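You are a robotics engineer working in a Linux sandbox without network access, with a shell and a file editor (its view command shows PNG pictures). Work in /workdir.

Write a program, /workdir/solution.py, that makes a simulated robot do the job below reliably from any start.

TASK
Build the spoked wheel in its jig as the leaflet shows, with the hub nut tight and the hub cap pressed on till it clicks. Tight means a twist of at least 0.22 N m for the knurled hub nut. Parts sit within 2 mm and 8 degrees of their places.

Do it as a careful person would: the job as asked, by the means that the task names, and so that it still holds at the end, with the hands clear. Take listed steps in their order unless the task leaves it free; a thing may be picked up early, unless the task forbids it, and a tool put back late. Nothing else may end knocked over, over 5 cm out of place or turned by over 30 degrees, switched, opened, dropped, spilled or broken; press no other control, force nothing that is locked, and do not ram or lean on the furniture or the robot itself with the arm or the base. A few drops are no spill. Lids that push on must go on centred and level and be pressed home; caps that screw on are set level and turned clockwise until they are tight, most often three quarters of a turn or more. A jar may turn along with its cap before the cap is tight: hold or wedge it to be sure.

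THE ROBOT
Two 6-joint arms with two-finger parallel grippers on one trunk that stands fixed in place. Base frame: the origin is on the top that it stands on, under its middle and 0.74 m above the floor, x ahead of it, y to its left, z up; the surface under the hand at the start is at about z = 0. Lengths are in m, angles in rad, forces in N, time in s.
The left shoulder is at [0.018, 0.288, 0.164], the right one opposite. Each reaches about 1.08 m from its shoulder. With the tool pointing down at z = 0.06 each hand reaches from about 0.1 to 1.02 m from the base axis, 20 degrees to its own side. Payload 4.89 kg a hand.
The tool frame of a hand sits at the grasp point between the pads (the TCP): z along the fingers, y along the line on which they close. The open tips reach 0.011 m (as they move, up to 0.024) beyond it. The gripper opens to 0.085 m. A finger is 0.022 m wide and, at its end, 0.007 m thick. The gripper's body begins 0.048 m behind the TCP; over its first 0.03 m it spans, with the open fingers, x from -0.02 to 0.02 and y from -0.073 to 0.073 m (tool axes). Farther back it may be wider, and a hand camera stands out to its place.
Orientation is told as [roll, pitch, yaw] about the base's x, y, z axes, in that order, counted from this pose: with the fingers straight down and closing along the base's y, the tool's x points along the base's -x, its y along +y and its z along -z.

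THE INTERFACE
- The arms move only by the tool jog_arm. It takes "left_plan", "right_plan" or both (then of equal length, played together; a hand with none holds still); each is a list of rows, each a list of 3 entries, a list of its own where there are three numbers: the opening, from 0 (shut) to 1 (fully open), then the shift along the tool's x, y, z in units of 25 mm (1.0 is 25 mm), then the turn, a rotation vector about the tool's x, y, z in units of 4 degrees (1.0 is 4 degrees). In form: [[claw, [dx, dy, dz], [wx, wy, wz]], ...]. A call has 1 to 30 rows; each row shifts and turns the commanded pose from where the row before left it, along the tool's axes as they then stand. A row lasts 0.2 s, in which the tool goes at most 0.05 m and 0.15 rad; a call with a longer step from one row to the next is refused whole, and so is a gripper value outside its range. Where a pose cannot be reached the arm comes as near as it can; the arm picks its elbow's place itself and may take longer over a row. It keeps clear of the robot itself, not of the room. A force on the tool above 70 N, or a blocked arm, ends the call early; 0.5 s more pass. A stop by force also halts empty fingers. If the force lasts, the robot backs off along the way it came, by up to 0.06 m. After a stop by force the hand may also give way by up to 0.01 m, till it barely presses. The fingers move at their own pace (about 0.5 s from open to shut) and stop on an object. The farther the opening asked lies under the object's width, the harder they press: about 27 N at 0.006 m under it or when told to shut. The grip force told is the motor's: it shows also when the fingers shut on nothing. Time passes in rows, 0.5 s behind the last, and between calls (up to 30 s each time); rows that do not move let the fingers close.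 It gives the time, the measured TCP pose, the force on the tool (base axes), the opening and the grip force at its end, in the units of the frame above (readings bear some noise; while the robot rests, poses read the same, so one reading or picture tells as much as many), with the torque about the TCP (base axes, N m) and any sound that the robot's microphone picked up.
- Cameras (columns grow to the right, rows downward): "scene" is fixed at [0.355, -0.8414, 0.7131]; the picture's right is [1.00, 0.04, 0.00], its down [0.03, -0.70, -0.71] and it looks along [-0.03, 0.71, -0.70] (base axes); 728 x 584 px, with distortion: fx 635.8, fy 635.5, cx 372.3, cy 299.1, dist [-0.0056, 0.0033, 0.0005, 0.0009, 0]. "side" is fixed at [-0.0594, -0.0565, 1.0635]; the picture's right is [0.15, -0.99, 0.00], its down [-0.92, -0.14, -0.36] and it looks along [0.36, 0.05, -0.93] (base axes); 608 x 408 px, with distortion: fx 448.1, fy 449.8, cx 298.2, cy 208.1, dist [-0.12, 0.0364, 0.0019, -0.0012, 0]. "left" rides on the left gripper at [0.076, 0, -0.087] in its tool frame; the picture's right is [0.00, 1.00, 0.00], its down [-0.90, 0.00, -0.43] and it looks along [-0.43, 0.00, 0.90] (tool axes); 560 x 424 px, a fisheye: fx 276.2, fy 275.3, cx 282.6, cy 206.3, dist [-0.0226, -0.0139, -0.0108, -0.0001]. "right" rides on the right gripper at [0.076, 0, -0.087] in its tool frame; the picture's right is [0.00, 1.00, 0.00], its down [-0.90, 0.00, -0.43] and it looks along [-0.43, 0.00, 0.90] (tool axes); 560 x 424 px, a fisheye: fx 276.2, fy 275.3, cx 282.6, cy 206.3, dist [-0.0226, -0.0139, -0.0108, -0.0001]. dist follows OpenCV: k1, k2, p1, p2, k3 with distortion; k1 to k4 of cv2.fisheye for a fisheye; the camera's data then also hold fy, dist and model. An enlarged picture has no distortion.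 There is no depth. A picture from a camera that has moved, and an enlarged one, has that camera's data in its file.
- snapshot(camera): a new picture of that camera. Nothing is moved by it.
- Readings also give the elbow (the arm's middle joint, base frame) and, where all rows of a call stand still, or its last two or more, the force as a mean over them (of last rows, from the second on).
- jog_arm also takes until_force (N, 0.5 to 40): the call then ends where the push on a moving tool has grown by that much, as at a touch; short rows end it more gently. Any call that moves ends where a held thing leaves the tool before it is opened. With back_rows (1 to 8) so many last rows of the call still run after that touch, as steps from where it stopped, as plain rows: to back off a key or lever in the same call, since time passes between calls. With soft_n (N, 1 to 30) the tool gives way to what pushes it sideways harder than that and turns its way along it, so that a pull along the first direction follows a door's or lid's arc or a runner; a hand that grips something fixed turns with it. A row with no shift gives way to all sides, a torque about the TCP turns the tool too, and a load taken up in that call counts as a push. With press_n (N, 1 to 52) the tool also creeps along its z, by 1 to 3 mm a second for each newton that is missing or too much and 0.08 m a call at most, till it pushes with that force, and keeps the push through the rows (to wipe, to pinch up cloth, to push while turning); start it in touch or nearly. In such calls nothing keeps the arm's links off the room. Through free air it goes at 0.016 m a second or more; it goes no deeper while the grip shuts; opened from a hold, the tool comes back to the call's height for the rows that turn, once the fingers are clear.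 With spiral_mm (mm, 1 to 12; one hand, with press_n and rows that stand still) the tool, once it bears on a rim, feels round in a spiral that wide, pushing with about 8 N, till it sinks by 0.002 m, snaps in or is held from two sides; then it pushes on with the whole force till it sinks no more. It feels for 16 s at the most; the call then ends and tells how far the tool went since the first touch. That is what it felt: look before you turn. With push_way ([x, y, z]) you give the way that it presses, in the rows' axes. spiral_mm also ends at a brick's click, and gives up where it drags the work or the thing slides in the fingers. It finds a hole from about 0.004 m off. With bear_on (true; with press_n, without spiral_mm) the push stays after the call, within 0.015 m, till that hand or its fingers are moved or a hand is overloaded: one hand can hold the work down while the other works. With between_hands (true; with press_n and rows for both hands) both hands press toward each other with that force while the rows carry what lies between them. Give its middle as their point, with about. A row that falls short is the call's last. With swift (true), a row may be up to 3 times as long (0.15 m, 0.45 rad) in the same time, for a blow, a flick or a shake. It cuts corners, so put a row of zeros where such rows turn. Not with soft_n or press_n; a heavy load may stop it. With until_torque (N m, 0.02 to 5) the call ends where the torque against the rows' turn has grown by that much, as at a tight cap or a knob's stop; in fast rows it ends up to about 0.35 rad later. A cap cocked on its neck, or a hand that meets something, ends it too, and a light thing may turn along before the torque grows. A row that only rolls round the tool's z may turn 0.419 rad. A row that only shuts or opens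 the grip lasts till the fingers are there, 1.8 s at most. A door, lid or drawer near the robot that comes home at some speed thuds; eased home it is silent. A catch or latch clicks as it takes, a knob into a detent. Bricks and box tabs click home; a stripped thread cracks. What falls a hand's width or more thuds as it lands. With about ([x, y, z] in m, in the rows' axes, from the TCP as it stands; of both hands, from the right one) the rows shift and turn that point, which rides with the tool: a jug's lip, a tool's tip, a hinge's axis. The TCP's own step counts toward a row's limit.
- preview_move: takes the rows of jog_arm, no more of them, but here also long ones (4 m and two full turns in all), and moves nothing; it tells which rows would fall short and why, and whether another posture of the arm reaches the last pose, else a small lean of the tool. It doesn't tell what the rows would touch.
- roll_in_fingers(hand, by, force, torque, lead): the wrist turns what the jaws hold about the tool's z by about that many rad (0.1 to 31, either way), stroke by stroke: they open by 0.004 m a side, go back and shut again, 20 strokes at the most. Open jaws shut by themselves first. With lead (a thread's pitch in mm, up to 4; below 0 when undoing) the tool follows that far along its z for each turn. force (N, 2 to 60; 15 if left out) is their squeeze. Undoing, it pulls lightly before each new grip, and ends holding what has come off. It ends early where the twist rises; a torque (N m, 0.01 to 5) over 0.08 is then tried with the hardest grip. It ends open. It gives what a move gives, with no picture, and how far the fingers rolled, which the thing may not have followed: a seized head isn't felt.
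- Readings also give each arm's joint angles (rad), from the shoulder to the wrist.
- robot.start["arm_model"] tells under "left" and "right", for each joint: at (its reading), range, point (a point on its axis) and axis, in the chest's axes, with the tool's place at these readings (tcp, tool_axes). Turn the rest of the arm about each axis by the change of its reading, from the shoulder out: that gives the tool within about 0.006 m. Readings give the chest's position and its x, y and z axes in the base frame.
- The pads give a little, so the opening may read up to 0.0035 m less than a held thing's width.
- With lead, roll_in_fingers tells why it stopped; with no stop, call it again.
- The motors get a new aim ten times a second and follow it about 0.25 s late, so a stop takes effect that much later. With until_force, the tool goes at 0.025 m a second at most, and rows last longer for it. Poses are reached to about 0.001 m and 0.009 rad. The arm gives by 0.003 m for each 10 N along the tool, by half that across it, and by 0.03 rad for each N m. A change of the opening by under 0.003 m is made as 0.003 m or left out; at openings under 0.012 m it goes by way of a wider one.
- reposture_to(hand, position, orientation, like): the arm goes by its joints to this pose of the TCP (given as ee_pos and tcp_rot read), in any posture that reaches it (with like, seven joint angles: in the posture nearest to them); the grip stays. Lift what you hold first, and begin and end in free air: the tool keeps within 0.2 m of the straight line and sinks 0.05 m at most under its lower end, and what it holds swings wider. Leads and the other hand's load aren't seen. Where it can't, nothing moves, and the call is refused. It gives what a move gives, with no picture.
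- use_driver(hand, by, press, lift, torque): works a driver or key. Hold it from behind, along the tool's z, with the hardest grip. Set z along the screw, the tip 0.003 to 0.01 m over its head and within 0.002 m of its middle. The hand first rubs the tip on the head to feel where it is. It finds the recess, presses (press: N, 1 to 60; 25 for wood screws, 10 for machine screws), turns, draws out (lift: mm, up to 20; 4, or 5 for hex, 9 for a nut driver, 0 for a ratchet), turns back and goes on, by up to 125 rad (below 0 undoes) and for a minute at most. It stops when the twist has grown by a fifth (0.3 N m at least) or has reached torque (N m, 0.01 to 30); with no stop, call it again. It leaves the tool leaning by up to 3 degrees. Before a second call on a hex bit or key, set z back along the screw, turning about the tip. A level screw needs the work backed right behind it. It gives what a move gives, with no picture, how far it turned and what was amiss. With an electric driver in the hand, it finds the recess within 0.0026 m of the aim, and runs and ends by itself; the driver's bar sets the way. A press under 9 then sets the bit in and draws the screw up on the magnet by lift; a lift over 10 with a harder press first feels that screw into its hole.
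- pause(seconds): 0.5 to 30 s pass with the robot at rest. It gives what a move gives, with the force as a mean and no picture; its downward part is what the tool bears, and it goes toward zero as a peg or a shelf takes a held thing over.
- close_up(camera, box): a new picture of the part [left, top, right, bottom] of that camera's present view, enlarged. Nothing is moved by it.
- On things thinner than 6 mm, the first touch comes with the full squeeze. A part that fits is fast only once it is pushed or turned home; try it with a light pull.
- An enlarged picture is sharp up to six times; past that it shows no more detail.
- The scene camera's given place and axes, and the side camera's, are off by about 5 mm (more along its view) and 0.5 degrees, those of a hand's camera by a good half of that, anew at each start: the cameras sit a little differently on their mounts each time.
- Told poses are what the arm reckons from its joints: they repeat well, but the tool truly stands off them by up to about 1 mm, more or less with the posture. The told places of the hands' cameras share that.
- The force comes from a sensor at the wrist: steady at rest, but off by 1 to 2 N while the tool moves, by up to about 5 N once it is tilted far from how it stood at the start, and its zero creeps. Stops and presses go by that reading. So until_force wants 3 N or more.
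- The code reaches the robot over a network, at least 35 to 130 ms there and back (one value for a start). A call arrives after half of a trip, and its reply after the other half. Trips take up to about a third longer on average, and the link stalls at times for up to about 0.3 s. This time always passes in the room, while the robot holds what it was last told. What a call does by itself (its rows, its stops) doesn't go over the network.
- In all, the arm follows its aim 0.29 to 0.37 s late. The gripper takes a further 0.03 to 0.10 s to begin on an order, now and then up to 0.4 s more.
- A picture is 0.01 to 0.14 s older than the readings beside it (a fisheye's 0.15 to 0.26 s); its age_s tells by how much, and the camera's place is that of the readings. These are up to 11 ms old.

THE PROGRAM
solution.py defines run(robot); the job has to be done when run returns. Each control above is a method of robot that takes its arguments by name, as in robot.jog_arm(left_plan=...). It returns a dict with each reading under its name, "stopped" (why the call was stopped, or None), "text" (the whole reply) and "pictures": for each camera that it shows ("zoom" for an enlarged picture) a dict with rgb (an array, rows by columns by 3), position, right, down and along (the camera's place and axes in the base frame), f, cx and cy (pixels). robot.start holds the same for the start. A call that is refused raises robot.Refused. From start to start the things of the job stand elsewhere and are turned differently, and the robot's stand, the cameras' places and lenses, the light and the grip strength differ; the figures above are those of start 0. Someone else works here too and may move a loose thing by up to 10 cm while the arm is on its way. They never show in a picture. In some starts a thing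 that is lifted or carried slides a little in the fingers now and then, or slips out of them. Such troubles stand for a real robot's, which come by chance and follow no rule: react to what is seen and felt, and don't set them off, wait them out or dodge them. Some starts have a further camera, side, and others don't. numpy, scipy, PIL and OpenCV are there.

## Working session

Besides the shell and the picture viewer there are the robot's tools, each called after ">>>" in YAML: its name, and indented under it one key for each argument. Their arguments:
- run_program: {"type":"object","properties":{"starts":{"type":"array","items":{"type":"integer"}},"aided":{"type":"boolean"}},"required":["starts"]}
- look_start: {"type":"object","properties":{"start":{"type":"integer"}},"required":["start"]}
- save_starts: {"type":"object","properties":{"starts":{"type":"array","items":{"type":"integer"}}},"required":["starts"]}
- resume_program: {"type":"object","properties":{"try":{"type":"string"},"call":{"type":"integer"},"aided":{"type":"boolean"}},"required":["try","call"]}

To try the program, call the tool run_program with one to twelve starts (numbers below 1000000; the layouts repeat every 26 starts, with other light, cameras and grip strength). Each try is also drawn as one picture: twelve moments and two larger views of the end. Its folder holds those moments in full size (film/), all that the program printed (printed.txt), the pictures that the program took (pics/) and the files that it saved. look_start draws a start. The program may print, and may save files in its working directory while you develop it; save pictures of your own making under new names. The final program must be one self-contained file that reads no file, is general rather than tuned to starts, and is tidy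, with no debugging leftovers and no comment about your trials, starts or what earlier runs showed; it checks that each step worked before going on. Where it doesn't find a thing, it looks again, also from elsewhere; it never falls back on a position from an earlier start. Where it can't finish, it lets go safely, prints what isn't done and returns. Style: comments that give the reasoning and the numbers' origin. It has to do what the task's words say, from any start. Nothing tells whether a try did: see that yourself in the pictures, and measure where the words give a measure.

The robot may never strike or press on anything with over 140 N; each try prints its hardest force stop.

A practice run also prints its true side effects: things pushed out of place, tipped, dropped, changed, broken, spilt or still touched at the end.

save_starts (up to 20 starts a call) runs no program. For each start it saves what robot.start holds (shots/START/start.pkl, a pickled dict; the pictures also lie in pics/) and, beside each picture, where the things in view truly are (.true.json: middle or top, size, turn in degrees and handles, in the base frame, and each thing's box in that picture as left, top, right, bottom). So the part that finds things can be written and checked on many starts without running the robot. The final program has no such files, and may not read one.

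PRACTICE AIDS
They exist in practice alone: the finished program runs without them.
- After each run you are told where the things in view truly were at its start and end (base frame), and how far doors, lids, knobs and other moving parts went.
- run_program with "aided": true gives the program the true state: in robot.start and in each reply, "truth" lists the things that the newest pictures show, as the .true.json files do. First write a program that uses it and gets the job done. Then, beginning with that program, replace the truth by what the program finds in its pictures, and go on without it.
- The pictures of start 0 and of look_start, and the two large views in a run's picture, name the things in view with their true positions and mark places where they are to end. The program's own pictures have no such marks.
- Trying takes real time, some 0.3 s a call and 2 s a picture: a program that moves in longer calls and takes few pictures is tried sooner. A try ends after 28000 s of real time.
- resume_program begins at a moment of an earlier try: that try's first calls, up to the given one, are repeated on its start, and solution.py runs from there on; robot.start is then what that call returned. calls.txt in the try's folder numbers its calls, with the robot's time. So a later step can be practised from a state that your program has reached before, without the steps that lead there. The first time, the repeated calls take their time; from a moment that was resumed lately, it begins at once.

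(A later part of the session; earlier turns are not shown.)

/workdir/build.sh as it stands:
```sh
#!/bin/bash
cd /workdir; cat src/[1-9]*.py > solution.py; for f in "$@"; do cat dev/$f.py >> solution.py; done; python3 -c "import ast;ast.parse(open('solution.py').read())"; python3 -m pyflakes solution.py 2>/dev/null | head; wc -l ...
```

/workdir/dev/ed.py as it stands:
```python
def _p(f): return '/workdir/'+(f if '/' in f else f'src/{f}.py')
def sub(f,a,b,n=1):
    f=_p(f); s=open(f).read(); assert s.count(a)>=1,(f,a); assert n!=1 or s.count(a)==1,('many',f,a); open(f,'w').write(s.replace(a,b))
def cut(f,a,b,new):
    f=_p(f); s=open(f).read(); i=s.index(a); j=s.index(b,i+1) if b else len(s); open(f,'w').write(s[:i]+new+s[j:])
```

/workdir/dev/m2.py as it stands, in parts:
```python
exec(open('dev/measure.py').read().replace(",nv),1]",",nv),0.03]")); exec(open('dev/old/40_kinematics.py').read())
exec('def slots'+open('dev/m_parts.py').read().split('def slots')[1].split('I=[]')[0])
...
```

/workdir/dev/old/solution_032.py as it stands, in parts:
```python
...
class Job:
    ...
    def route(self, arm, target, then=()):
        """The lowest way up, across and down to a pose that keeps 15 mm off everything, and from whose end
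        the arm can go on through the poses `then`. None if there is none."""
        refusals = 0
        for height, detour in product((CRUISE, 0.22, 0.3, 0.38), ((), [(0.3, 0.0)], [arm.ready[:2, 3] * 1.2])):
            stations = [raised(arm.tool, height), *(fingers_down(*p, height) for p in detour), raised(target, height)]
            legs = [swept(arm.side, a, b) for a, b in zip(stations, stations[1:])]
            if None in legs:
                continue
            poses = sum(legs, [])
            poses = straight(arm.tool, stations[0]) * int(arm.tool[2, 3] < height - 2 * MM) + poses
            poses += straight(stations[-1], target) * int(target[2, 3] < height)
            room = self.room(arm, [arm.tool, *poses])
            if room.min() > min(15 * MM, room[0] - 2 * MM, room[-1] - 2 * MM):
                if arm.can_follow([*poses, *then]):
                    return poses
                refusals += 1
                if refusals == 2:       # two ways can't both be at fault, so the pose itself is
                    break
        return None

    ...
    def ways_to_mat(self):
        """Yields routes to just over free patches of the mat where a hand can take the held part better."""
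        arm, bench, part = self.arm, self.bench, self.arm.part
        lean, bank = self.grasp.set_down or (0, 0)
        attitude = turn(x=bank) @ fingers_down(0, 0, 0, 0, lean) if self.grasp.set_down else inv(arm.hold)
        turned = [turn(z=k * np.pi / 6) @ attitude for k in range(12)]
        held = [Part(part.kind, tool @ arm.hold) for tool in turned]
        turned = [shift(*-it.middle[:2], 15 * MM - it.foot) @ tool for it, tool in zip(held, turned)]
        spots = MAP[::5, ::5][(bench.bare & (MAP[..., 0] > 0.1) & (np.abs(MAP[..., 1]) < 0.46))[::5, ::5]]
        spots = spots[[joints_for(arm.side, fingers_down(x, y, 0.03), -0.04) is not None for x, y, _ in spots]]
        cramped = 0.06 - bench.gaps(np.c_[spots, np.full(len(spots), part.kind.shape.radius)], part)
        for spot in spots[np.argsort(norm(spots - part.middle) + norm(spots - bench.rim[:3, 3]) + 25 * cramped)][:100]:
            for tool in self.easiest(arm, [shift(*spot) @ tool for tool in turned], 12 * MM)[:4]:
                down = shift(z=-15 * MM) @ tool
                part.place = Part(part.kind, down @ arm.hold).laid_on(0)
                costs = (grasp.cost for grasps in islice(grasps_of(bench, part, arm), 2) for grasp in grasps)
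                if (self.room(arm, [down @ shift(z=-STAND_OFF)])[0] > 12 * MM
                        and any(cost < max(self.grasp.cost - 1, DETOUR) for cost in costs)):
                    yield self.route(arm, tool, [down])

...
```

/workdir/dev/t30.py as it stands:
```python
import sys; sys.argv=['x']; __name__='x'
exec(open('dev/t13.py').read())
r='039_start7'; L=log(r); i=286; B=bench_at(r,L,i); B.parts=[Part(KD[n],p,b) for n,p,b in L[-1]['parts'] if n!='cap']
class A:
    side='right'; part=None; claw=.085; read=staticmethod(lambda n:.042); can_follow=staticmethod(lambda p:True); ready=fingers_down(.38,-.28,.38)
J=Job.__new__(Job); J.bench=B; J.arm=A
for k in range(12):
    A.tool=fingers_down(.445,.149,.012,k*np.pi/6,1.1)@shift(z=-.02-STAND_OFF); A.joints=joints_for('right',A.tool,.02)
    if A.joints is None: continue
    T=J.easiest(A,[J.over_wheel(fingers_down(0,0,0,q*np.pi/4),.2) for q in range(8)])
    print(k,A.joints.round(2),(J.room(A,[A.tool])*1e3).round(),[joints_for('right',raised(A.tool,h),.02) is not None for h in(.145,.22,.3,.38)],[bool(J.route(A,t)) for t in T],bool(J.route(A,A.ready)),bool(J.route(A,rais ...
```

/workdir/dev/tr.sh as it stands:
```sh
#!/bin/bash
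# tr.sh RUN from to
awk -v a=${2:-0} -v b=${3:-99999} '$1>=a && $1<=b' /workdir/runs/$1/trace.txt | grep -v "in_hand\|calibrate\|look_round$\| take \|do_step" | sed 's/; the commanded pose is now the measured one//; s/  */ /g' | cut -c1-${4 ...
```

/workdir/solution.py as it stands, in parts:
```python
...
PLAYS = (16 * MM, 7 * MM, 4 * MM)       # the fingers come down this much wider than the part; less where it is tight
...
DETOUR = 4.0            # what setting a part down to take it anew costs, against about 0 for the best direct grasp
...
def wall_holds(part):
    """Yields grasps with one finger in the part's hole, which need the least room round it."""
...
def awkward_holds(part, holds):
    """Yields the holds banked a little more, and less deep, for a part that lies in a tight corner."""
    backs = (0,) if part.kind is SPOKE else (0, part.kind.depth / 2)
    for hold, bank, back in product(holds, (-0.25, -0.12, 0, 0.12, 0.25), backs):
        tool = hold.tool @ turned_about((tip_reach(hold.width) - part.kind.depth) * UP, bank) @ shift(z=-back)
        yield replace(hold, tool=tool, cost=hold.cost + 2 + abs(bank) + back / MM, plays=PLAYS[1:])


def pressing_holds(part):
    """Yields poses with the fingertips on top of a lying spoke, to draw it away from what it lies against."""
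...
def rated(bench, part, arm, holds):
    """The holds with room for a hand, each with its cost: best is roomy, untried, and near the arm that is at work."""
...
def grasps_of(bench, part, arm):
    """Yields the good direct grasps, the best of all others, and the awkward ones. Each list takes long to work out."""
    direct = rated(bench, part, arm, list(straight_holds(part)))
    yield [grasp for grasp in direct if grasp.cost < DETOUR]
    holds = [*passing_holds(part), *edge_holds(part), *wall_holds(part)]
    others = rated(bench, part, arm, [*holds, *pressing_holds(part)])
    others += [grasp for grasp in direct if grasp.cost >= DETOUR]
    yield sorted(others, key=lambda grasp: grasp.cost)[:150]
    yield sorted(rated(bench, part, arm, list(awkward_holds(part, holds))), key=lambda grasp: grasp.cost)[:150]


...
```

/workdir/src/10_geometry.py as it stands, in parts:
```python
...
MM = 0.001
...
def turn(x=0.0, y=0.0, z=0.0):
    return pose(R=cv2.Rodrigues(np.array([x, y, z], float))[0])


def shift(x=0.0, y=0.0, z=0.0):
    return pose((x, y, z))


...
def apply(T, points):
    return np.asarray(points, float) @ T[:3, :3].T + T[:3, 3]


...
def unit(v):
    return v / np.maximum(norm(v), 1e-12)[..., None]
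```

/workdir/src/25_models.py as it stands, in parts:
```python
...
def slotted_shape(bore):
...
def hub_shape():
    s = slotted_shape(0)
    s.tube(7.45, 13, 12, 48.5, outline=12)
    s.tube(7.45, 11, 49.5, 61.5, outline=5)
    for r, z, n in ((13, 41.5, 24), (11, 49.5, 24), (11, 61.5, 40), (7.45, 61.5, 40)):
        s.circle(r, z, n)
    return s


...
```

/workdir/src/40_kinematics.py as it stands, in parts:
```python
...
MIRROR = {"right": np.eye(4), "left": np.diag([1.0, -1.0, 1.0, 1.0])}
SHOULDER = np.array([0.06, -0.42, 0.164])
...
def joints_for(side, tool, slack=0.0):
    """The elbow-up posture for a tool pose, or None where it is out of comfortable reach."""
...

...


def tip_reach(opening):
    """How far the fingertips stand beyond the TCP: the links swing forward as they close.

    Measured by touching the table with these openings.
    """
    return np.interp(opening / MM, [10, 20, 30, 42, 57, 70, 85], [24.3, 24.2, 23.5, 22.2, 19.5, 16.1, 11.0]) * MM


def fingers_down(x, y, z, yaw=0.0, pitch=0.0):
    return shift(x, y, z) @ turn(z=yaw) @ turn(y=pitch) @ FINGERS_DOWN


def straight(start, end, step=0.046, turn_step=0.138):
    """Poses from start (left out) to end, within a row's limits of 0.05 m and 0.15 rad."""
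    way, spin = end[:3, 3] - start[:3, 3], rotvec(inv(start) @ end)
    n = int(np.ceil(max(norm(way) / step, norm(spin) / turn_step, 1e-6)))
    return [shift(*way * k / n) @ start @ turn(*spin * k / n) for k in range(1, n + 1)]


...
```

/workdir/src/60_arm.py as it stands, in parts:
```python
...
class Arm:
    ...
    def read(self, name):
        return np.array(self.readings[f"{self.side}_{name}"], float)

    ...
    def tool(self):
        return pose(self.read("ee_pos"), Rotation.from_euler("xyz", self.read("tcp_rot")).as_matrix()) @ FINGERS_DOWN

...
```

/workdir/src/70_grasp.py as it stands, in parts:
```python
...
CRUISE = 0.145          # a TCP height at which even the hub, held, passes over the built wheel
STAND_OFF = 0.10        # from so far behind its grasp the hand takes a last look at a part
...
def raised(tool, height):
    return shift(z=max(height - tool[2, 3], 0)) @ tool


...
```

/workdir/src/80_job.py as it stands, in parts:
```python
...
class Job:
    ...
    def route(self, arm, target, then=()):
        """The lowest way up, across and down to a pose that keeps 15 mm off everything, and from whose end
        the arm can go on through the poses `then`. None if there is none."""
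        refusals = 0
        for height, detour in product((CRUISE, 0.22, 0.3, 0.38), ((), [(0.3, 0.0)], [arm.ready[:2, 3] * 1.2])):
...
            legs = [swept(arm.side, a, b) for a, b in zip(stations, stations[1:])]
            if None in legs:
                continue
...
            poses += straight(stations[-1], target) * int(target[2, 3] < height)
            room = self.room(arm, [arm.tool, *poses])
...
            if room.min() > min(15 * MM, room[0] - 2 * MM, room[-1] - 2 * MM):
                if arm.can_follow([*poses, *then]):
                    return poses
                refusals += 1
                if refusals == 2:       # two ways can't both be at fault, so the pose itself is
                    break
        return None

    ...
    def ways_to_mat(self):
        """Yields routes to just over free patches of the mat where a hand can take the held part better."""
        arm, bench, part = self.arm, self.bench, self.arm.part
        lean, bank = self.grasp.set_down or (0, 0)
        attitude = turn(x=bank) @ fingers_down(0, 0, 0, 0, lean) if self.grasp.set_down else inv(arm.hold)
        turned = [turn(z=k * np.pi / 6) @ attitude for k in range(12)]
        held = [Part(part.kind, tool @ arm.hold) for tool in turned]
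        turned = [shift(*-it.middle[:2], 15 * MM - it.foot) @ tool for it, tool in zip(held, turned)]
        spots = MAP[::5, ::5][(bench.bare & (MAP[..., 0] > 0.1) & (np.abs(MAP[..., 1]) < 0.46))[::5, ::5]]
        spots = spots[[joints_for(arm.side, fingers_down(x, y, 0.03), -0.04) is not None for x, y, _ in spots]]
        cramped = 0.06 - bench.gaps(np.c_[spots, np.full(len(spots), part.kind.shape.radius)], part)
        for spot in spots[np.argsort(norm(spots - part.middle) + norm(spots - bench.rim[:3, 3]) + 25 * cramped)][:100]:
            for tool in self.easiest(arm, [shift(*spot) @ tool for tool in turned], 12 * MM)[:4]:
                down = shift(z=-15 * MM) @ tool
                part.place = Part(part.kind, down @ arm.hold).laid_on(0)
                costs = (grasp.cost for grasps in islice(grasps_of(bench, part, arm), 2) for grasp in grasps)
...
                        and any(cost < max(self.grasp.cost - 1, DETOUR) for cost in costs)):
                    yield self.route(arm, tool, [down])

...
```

```bash
cd /workdir && python3 - <<'EOF'
exec(open('dev/ed.py').read())
sub('40_kinematics','''def tip_reach(opening):''','''def within_reach(side, tool):
    """The pose itself or, where that is past the end of the arm's reach or roll, one close to it that isn't."""
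    outward = unit((tool[:3, 3] - apply(MIRROR[side], SHOULDER)) * (1, 1, 0))
    near = (shift(*way * outward) @ tool @ turn(z=roll) for roll, way in product((0, -0.3, 0.3), (0, -0.06, 0.06)))
    return next((other for other in near if joints_for(side, other, slack=0.02) is not None), tool)


def tip_reach(opening):''')
sub('80_job','''            stations = [raised(arm.tool, height), *(fingers_down(*p, height) for p in detour), raised(target, height)]
''','''            first = within_reach(arm.side, raised(arm.tool, height))
            stations = [first, *(fingers_down(*p, height) for p in detour), raised(target, height)]
''')
sub('80_job','''            poses = sum(legs, [])
            poses = straight(arm.tool, stations[0]) * int(arm.tool[2, 3] < height - 2 * MM) + poses
''','''            poses = sum(legs, [] if np.allclose(arm.tool, first, atol=2 * MM) else straight(arm.tool, first))
''')
sub('80_job','''            room = self.room(arm, [arm.tool, *poses])
''','''            room = self.room(arm, [arm.tool, *poses])
            room = room[np.argmax(room > -1):]      # from where it is within reach
''')
sub('80_job','''                if (self.room(arm, [down @ shift(z=-STAND_OFF)])[0] > 12 * MM
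''','''                behind = down @ shift(z=-STAND_OFF)
                if (self.room(arm, [behind, raised(behind, CRUISE)]).min() > 12 * MM
''')
EOF
./build.sh trace; python3 dev/t30.py | cut -c1-200; awk 'length>120' src/*.py; dev/tr.sh 039_start7 117 470 170 | grep -v "racks\| parts " | sed 's/np.float64//g' | head -32
```

```text
2380 solution.py
4 [ 1.16  1.31  0.32  0.76  2.37 -0.55] [22.] [False, False, False, False] [True, True, True, True, True, True, True] True False
5 [ 1.24  0.84  1.37  1.84  2.63 -1.16] [14.] [True, True, True, True] [True, True, True, True, True, True, True] True True
6 [ 1.23  0.77  1.9   3.26  2.57 -2.24] [-23.] [True, True, True, True] [True, True, True, True, True, True, True] True True
7 [ 0.99  0.74  2.24  4.04  1.99 -2.92] [-21.] [True, True, True, True] [True, True, True, True, True, True, True] True False
8 [0.54 0.73 2.4  4.16 1.12 2.89] [-36.] [True, True, True, True] [True, True, True, True, True, True, True] True True
9 [0.27 0.63 2.26 3.37 0.54 2.12] [4.] [True, True, True, True] [True, True, True, True, True, True, True] True True
10 [0.27 0.62 1.77 1.94 0.53 1.05] [-63.] [True, True, True, True] [True, True, True, True, True, True, True] True True
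11 [0.38 0.95 1.04 1.1  0.8  0.52] [-91.] [True, True, True, True] [True, True, True, True, True, True, True] True True
 127.2 strays #14 [305.7 -83.6 20. ] gone [] new [] [0.77, 0.77, 0.77, 0.77] 97s 0.14
 167.3 strays #20 [306.6 -83.9 45.3] gone [] new ['hub [306.5 -83.8 45.3] yaw -7 tilt 0'] [0.84, 0.84, 0.84, 0.84] 89s 0.04
 199.9 #25 look_at hub [306.3 -83.4 14.5] yaw -7.3 tilt 0.0 sup 0.89 
 199.9 #25 look_at hub [306.3 -83.4 14.5] yaw -7.3 tilt 0.0 sup 0.89 
 213.7 touch False [ 0.2 -0.5 0.5] F [-0.2 0.1 0.6]
 216.6 close_on is caught in the wheel op 0.0256 0.026000000000000002 0.042 None tips in part [ 0.1 -0.5 32.4]
 219.7 !! hub: the hub is caught in the wheel
 219.7 look_round 
 230.1 strays #27 [307.5 -86.3 20. ] gone [] new [] [0.78, 0.78, 0.78, 0.78] 99s 0.14
 270.2 strays #33 [306.7 -84.5 45.2] gone [] new ['hub [306.5 -84.3 45.3] yaw -3 tilt 0'] [0.83, 0.83, 0.83, 0.83] 94s 0.04
 303.0 #38 look_at hub [306.8 -83.9 14.5] yaw -3.1 tilt 0.0 sup 0.83 
 303.0 #38 look_at hub [306.8 -83.9 14.5] yaw -3.1 tilt 0.0 sup 0.82 
 317.2 touch False [ 0. -0. 0.5] F [-0.3 0. 0.1]
 320.7 close_on is caught in the wheel op 0.0256 0.026000000000000002 0.033 None tips in part [ 0. 0. 32.5]
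 323.8 !! hub: the hub is caught in the wheel
 323.8 look_round 
 334.8 strays #40 [307.4 -85.3 20. ] gone [] new ['hub [307.1 -85. 45.2] yaw -0 tilt 0'] [0.82, 0.82, 0.82, 0.82] 102s 0.14
 368.3 #45 look_at hub [307.3 -84.8 14.5] yaw -0.5 tilt 0.0 sup 0.84 
 368.3 #45 look_at hub [307.3 -84.8 14.5] yaw -0.5 tilt 0.0 sup 0.84 
 381.7 touch False [-0.2 -0.3 -0.5] F [-0.7 0.3 0.1]
 384.5 close_on is caught in the wheel op 0.0256 0.026000000000000002 0.033 None tips in part [-0.3 -0.2 31.5]
 387.6 !! hub: the hub is caught in the wheel
 387.6 look_round 
 398.2 strays #47 [308. -84.6 20. ] gone [] new [] [0.77, 0.77, 0.77, 0.77] 94s 0.14
 438.3 strays #53 [306.7 -85. 45.3] gone [] new ['hub [306.8 -84.7 45.3] yaw -5 tilt 0'] [0.83, 0.83, 0.83, 0.83] 88s 0.04
```

```bash
cd /workdir && python3 - <<'EOF'
exec(open('dev/ed.py').read())
sub('25_models','s = slotted_shape(0)','s = slotted_shape(7.45)')
EOF
./build.sh trace feel racks
```

```text
2434 solution.py
```

>>> run_program:
  starts: [3,16]
  aided: true

```text
start 3: the program ran to its end; ended at 961 s after 635 calls; force stops 0; side effects: none; picture: runs/040_start3/film.png
truly, at the start (base frame, m): wheel hub middle [0.409, 0.386, 0.031], turned -97.0 degrees; slotted hub ring middle [0.289, 0.215, 0.008], turned -69.0 degrees; hub cover middle [0.548, -0.385, 0.005], turned 59.0 degrees; steel spoke middle [0.166, 0.3, 0.022], turned 9.0 degrees; steel spoke middle [0.173, 0.261, 0.022], turned 9.0 degrees; steel spoke middle [0.179, 0.223, 0.022], turned 11.0 degrees; steel spoke middle [0.186, 0.184, 0.022], turned 12.0 degrees; steel spoke middle [0.193, 0.146, 0.022], turned 11.0 degrees; steel spoke middle [0.249, -0.212, 0.022], turned -14.0 degrees; steel spoke middle [0.239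, -0.249, 0.022], turned -16.0 degrees; steel spoke middle [0.229, -0.287, 0.022], turned -17.0 degrees; steel spoke middle [0.218, -0.324, 0.022], turned -16.0 degrees; steel spoke middle [0.208, -0.362, 0.022], turned -14.0 degrees; flanged axle bush middle [0.407, -0.354, 0.018], turned 110.0 degrees; knurled hub nut middle [0.561, -0.275, 0.006], turned -69.0 degrees; domed hub cap middle [0.344, -0.242, 0.012], turned 147.0 degrees
truly, at the end (base frame, m): wheel hub middle [0.307, -0.035, 0.046], turned -90.0 degrees; slotted hub ring middle [0.289, 0.215, 0.008], turned -69.0 degrees; hub cover middle [0.548, -0.385, 0.005], turned 59.0 degrees; steel spoke middle [0.162, 0.326, 0.002], turned 9.0 degrees; steel spoke middle [0.173, 0.261, 0.022], turned 9.0 degrees; steel spoke middle [0.18, 0.223, 0.022], turned 11.0 degrees; steel spoke middle [0.258, 0.001, 0.029], turned 144.0 degrees; steel spoke middle [0.325, 0.022, 0.029], turned 72.0 degrees; steel spoke middle [0.367, -0.035, 0.029], turned 0.0 degrees; steel spoke middle [0.239, -0.249, 0.022], turned -16.0 degrees; steel spoke middle [0.229, -0.287, 0.022], turned -17.0 degrees; steel spoke middle [0.218, -0.324, 0.022], turned -16.0 degrees; steel spoke middle [0.208, -0.362, 0.022], turned -14.0 degrees; flanged axle bush middle [0.407, -0.354, 0.018], turned 110.0 degrees; knurled hub nut middle [0.561, -0.275, 0.006], turned -69.0 degrees; domed hub cap middle [0.344, -0.242, 0.012], turned 147.0 degrees
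203 lower spoke 2: the spoke DROPPED side at [229. 241.  33.]
353 lower spoke 4: the spoke DROPPED end at [162. 326.  26.]
413 lower spoke 4: the spoke seems to lie where no hand can get at it
480 lower spoke 4: the spoke seems to lie where no hand can get at it
547 lower spoke 4: the spoke seems to lie where no hand can get at it
614 lower spoke 4: the spoke seems to lie where no hand can get at it
681 lower spoke 4: the spoke seems to lie where no hand can get at it
748 lower spoke 4: the spoke seems to lie where no hand can get at it
815 lower spoke 4: the spoke seems to lie where no hand can get at it
882 lower spoke 4: the spoke seems to lie where no hand can get at it
949 lower spoke 4: the spoke seems to lie where no hand can get at it
962 Not done: lower spoke 4, lower spoke 5, ring, upper spoke 1, upper spoke 2, upper spoke 3, upper spoke 4, upper spoke 5, cover, nut, bush, cap
962 END left 12 cpu 1156 refusals 244

start 16: the program ran to its end; ended at 2016 s after 1062 calls; force stops 0; side effects: none; picture: runs/040_start16/film.png
truly, at the start (base frame, m): wheel hub middle [0.329, 0.398, 0.031], turned 93.0 degrees; slotted hub ring middle [0.368, 0.196, 0.008], turned -64.0 degrees; hub cover middle [0.359, -0.233, 0.005], turned 59.0 degrees; steel spoke middle [0.255, 0.289, 0.022], turned -12.0 degrees; steel spoke middle [0.248, 0.251, 0.022], turned -12.0 degrees; steel spoke middle [0.241, 0.212, 0.022], turned -10.0 degrees; steel spoke middle [0.233, 0.174, 0.022], turned -9.0 degrees; steel spoke middle [0.226, 0.136, 0.022], turned -11.0 degrees; steel spoke middle [0.2, -0.215, 0.022], turned 12.0 degrees; steel spoke middle [0.208, -0.254, 0.022], turned 10.0 degrees; steel spoke middle [0.215, -0.292, 0.022], turned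 9.0 degrees; steel spoke middle [0.222, -0.331, 0.022], turned 10.0 degrees; steel spoke middle [0.229, -0.369, 0.022], turned 12.0 degrees; flanged axle bush middle [0.584, -0.268, 0.018], turned -111.0 degrees; knurled hub nut middle [0.322, -0.391, 0.006], turned 168.0 degrees; domed hub cap middle [0.457, -0.268, 0.012], turned -156.0 degrees
truly, at the end (base frame, m): wheel hub middle [0.306, -0.035, 0.046], turned 52.0 degrees; slotted hub ring middle [0.306, -0.035, 0.04], turned -56.0 degrees; hub cover middle [0.306, -0.035, 0.052], turned 56.0 degrees; steel spoke middle [0.258, 0.001, 0.029], turned 144.0 degrees; steel spoke middle [0.257, -0.069, 0.029], turned -143.0 degrees; steel spoke middle [0.324, -0.092, 0.029], turned -71.0 degrees; steel spoke middle [0.325, 0.023, 0.029], turned 72.0 degrees; steel spoke middle [0.367, -0.035, 0.029], turned 1.0 degrees; steel spoke middle [0.355, 0.001, 0.046], turned 36.0 degrees; steel spoke middle [0.288, 0.024, 0.046], turned 108.0 degrees; steel spoke middle [0.246, -0.034, 0.046], turned -179.0 degrees; steel spoke middle [0.355, -0.07, 0.046], turned -35.0 degrees; steel spoke middle [0.287, -0.091, 0.046], turned -107.0 degrees; flanged axle bush middle [0.305, -0.034, 0.067], turned -95.0 degrees; knurled hub nut middle [0.306, -0.035, 0.062], turned 170.0 degrees; domed hub cap middle [0.306, -0.035, 0.081], turned -110.0 degrees
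199 lower spoke 2: the spoke DROPPED side at [189. 217.  33.]
338 lower spoke 4: the spoke DROPPED side at [301. 248.  34.]
432 lower spoke 5: the spoke DROPPED end at [245. 318.  26.]
584 upper spoke 2: the spoke DROPPED end at [ 200. -189.   26.]
649 upper spoke 2: the spoke had to be drawn into the open first
719 upper spoke 2: the spoke had to be drawn into the open first
892 upper spoke 4: the spoke DROPPED board at [446.  26.  22.]
954 upper spoke 4: the spoke could not be reached with a fingertip
1019 upper spoke 4: the spoke had to be drawn into the open first
1078 upper spoke 4: the spoke could not be reached with a fingertip
1144 upper spoke 4: the spoke had to be drawn into the open first
1211 upper spoke 4: the spoke had to be drawn into the open first
1310 upper spoke 5: the spoke DROPPED board at [169. -91.  22.]
1371 upper spoke 5: the spoke had to be drawn into the open first
1433 upper spoke 5: the spoke had to be drawn into the open first
1496 upper spoke 5: the spoke had to be drawn into the open first
2016 The wheel is built, the nut is tight and the cap has clicked.
2016 END left 0 cpu 1039 refusals 0
```

```bash
cd /workdir; grep FEEL runs/040_start16/trace.txt | cut -c8-70 | tr '\n' ';'; echo; grep "  drag\|strays\|close_on" runs/040_start16/trace.txt | sed 's/  */ /g; s/strays.*new//; s/had to be drawn into the open first//; s/\] \[0.*//; s/\] \[1.*//' | cut -c1-90 | tail -17; dev/tr.sh 040_start3 353 415 150 | grep -v unseated; python3 dev/t15.py 040_start3 $(grep -o "strays #[0-9]*" runs/040_start3/trace.txt | sed -n 2p | cut -d# -f2)
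```

```text
FEEL cover [-1.  -0.2] True t 4 stars 0 spirals 0;FEEL cover [0.7 0.1] True t 3 stars 0 spirals 0;FEEL cover [-0.6  0.5] True t 4 stars 0 spirals 0;FEEL nut [ 0.3 -1.2] True t 2 stars 0 spirals 0;FEEL nut [0.8 0.1] True t 2 stars 0 spirals 0;FEEL nut [-0.1 -1.1] True t 2 stars 0 spirals 0;FEEL bush [-0.5 -0.8] True t 3 stars 0 spirals 0;FEEL bush [-0.1 -0.7] True t 3 stars 0 spirals 0;FEEL bush [ 0.4 -0.9] True t 8 stars 1 spirals 0;FEEL bush [-1.1 -0.2] True t 15 stars 3 spirals 0;FEEL bush [ 0.5 -0.9] True t 11 stars 2 spirals 0;FEEL bush [-0.8 -0.3] True t 8 stars 1 spirals 0;FEEL cap [-1.1  0.2] True t 2 stars 0 spirals 0;
 950.9 drag could not be reached with a fingertip [ 0.2 -0.3 3.9]
 965.2  ['spoke [451.7 22.8 2. ] yaw 87 tilt 0'
1016.6 drag  [-3.2 16.1 6.4]
1029.7  ['spoke [449.6 37.2 2. ] yaw 87 tilt 0'
1075.3 drag could not be reached with a fingertip [-0.2 -0.4 5.4]
1089.4  ['spoke [449.4 37.4 2. ] yaw 87 tilt 0'
1141.3 drag  [-5.3 23.2 6.9]
1154.5  ['spoke [447.5 59.4 2. ] yaw 87 tilt 0'
1208.6 drag  [ 2.8 60.7 7.1]
1225.1  ['spoke [449.9 113.9 2. ] yaw 87 tilt 0'
1320.3  ['spoke [163.1 -89.1 7.1] yaw -93 tilt 89'
1368.4 drag  [-3.5 0.6 8.6]
1381.2  ['spoke [162. -88.2 6.7] yaw -92 tilt 88'
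1430.2 drag  [-22.6 7.4 0.9]
1442.7  ['spoke [160.4 -86.9 2. ] yaw -91 tilt 0'
1493.3 drag  [-23.2 7.3 7.2]
1505.8  ['spoke [138.4 -79.6 2. ] yaw -91 tilt 0'
 353.0 !! lower spoke 4: the spoke DROPPED end at [162. 326. 26.]
 353.0 look_round 
 379.9 racks ['[179.5 223.1 -0. ] yaw 10.3']
 379.9 strays #52 [162.4 325.9 20. ] gone [] new ['spoke [162.5 326.7 2. ] yaw 9 tilt 0'] [1.02, 1.02, 1.02, 0.59] 109s 0.14
 412.8 !! lower spoke 4: the spoke seems to lie where no hand can get at it
 412.8 look_round 
spoke [0.162 0.327 0.002] 8.537736462515939e-07 [(1.02, 0), (1.02, 0), (1.02, 0), (0.59, 0), (0.55, 22)]
12 3.1 [('right', 9.7, 0.0, 0, 4, 2.5, [-36.0, 9.0, 5.0]), ('right', 11.4, 0.0, 0, 4, 7.3, [-20.0, 9.0, 5.0]), ('right', 11.9, 0.0, 0, 4, 3.7, [-20.0, 9.0, 5.0]), ('right', 14.5, 0.0, 0, 4, 1.7, [-36.0, 3.0, 5.0])]
```

```bash
cd /workdir && python3 - <<'EOF'
exec(open('dev/ed.py').read())
sub('70_grasp','''*wall_holds(part)]
    others = rated(bench, part, arm, [*holds, *pressing_holds(part)])
    others += [grasp for grasp in direct if grasp.cost >= DETOUR]
''','''*wall_holds(part), *pressing_holds(part)]
    others = rated(bench, part, arm, holds) + [grasp for grasp in direct if grasp.cost >= DETOUR]
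''')
sub('70_grasp','back / MM, plays=PLAYS[1:])','back / MM, plays=hold.plays[-2:])')
EOF
./build.sh trace; python3 dev/t15.py 040_start3 52 | cut -c1-250; ./build.sh; awk 'length>120' solution.py; grep -n "open(\|pickle\|DEV\|truth\|print(" solution.py; diff dev/old/solution_032.py solution.py | grep -c '^[<>]'; cp solution.py dev/old/solution_041.py; cp -r src dev/old/src_041
```

```text
2379 solution.py
spoke [0.162 0.327 0.002] 8.537736462515939e-07 [(1.02, 0), (1.02, 0), (1.02, 0), (0.59, 0), (0.55, 22)]
72 3.3 [('right', 9.7, 0.0, 0, 4, 2.5, [-36.0, 9.0, 5.0]), ('right', 11.4, 0.0, 0, 4, 7.3, [-20.0, 9.0, 5.0]), ('right', 11.7, 0.0, 0, 4, 2.5, [-36.0, 9.0, 5.0]), ('right', 11.9, 0.0, 0, 4, 3.7, [-20.0, 9.0, 5.0])]
2287 solution.py
909:def footprint(shape, place, margin):
913:def match_footprint(bare, shape, degrees=45):
934:        self.board, self.leaflet = match_footprint(self.bare, BOARD), match_footprint(self.bare, LEAFLET)
937:        self.rack_sites, rest = [], self.bare | footprint(BOARD, self.board, CELL) | footprint(LEAFLET, self.leaflet, 0)
939:            self.rack_sites.append(match_footprint(rest, RACK, 90))
940:            rest |= footprint(RACK, self.rack_sites[-1], CELL)
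962:                self.bare |= footprint(part.kind.shape, part.place, 12 * MM)
963:        known = footprint(BOARD, self.board, 12 * MM) | footprint(LEAFLET, self.leaflet, 12 * MM)
1041:    def way_into_open(self, part, side, tool):
1124:        region = (self.to_tall > 0) & ~footprint(LEAFLET, self.leaflet, 0) & ~ROBOT_FEET
1126:        on_board = footprint(BOARD, self.board, 0)
1987:        way = self.bench.way_into_open(part, arm.side, grasp.tool)
2260:                print(f"{self.to_do[0].name}: {trouble}")
2282:        print(trouble)
2285:        print("Not done:", ", ".join(step.name for step in job.to_do))
2287:        print("The wheel is built, the nut is tight and the cap has clicked.")
152
```

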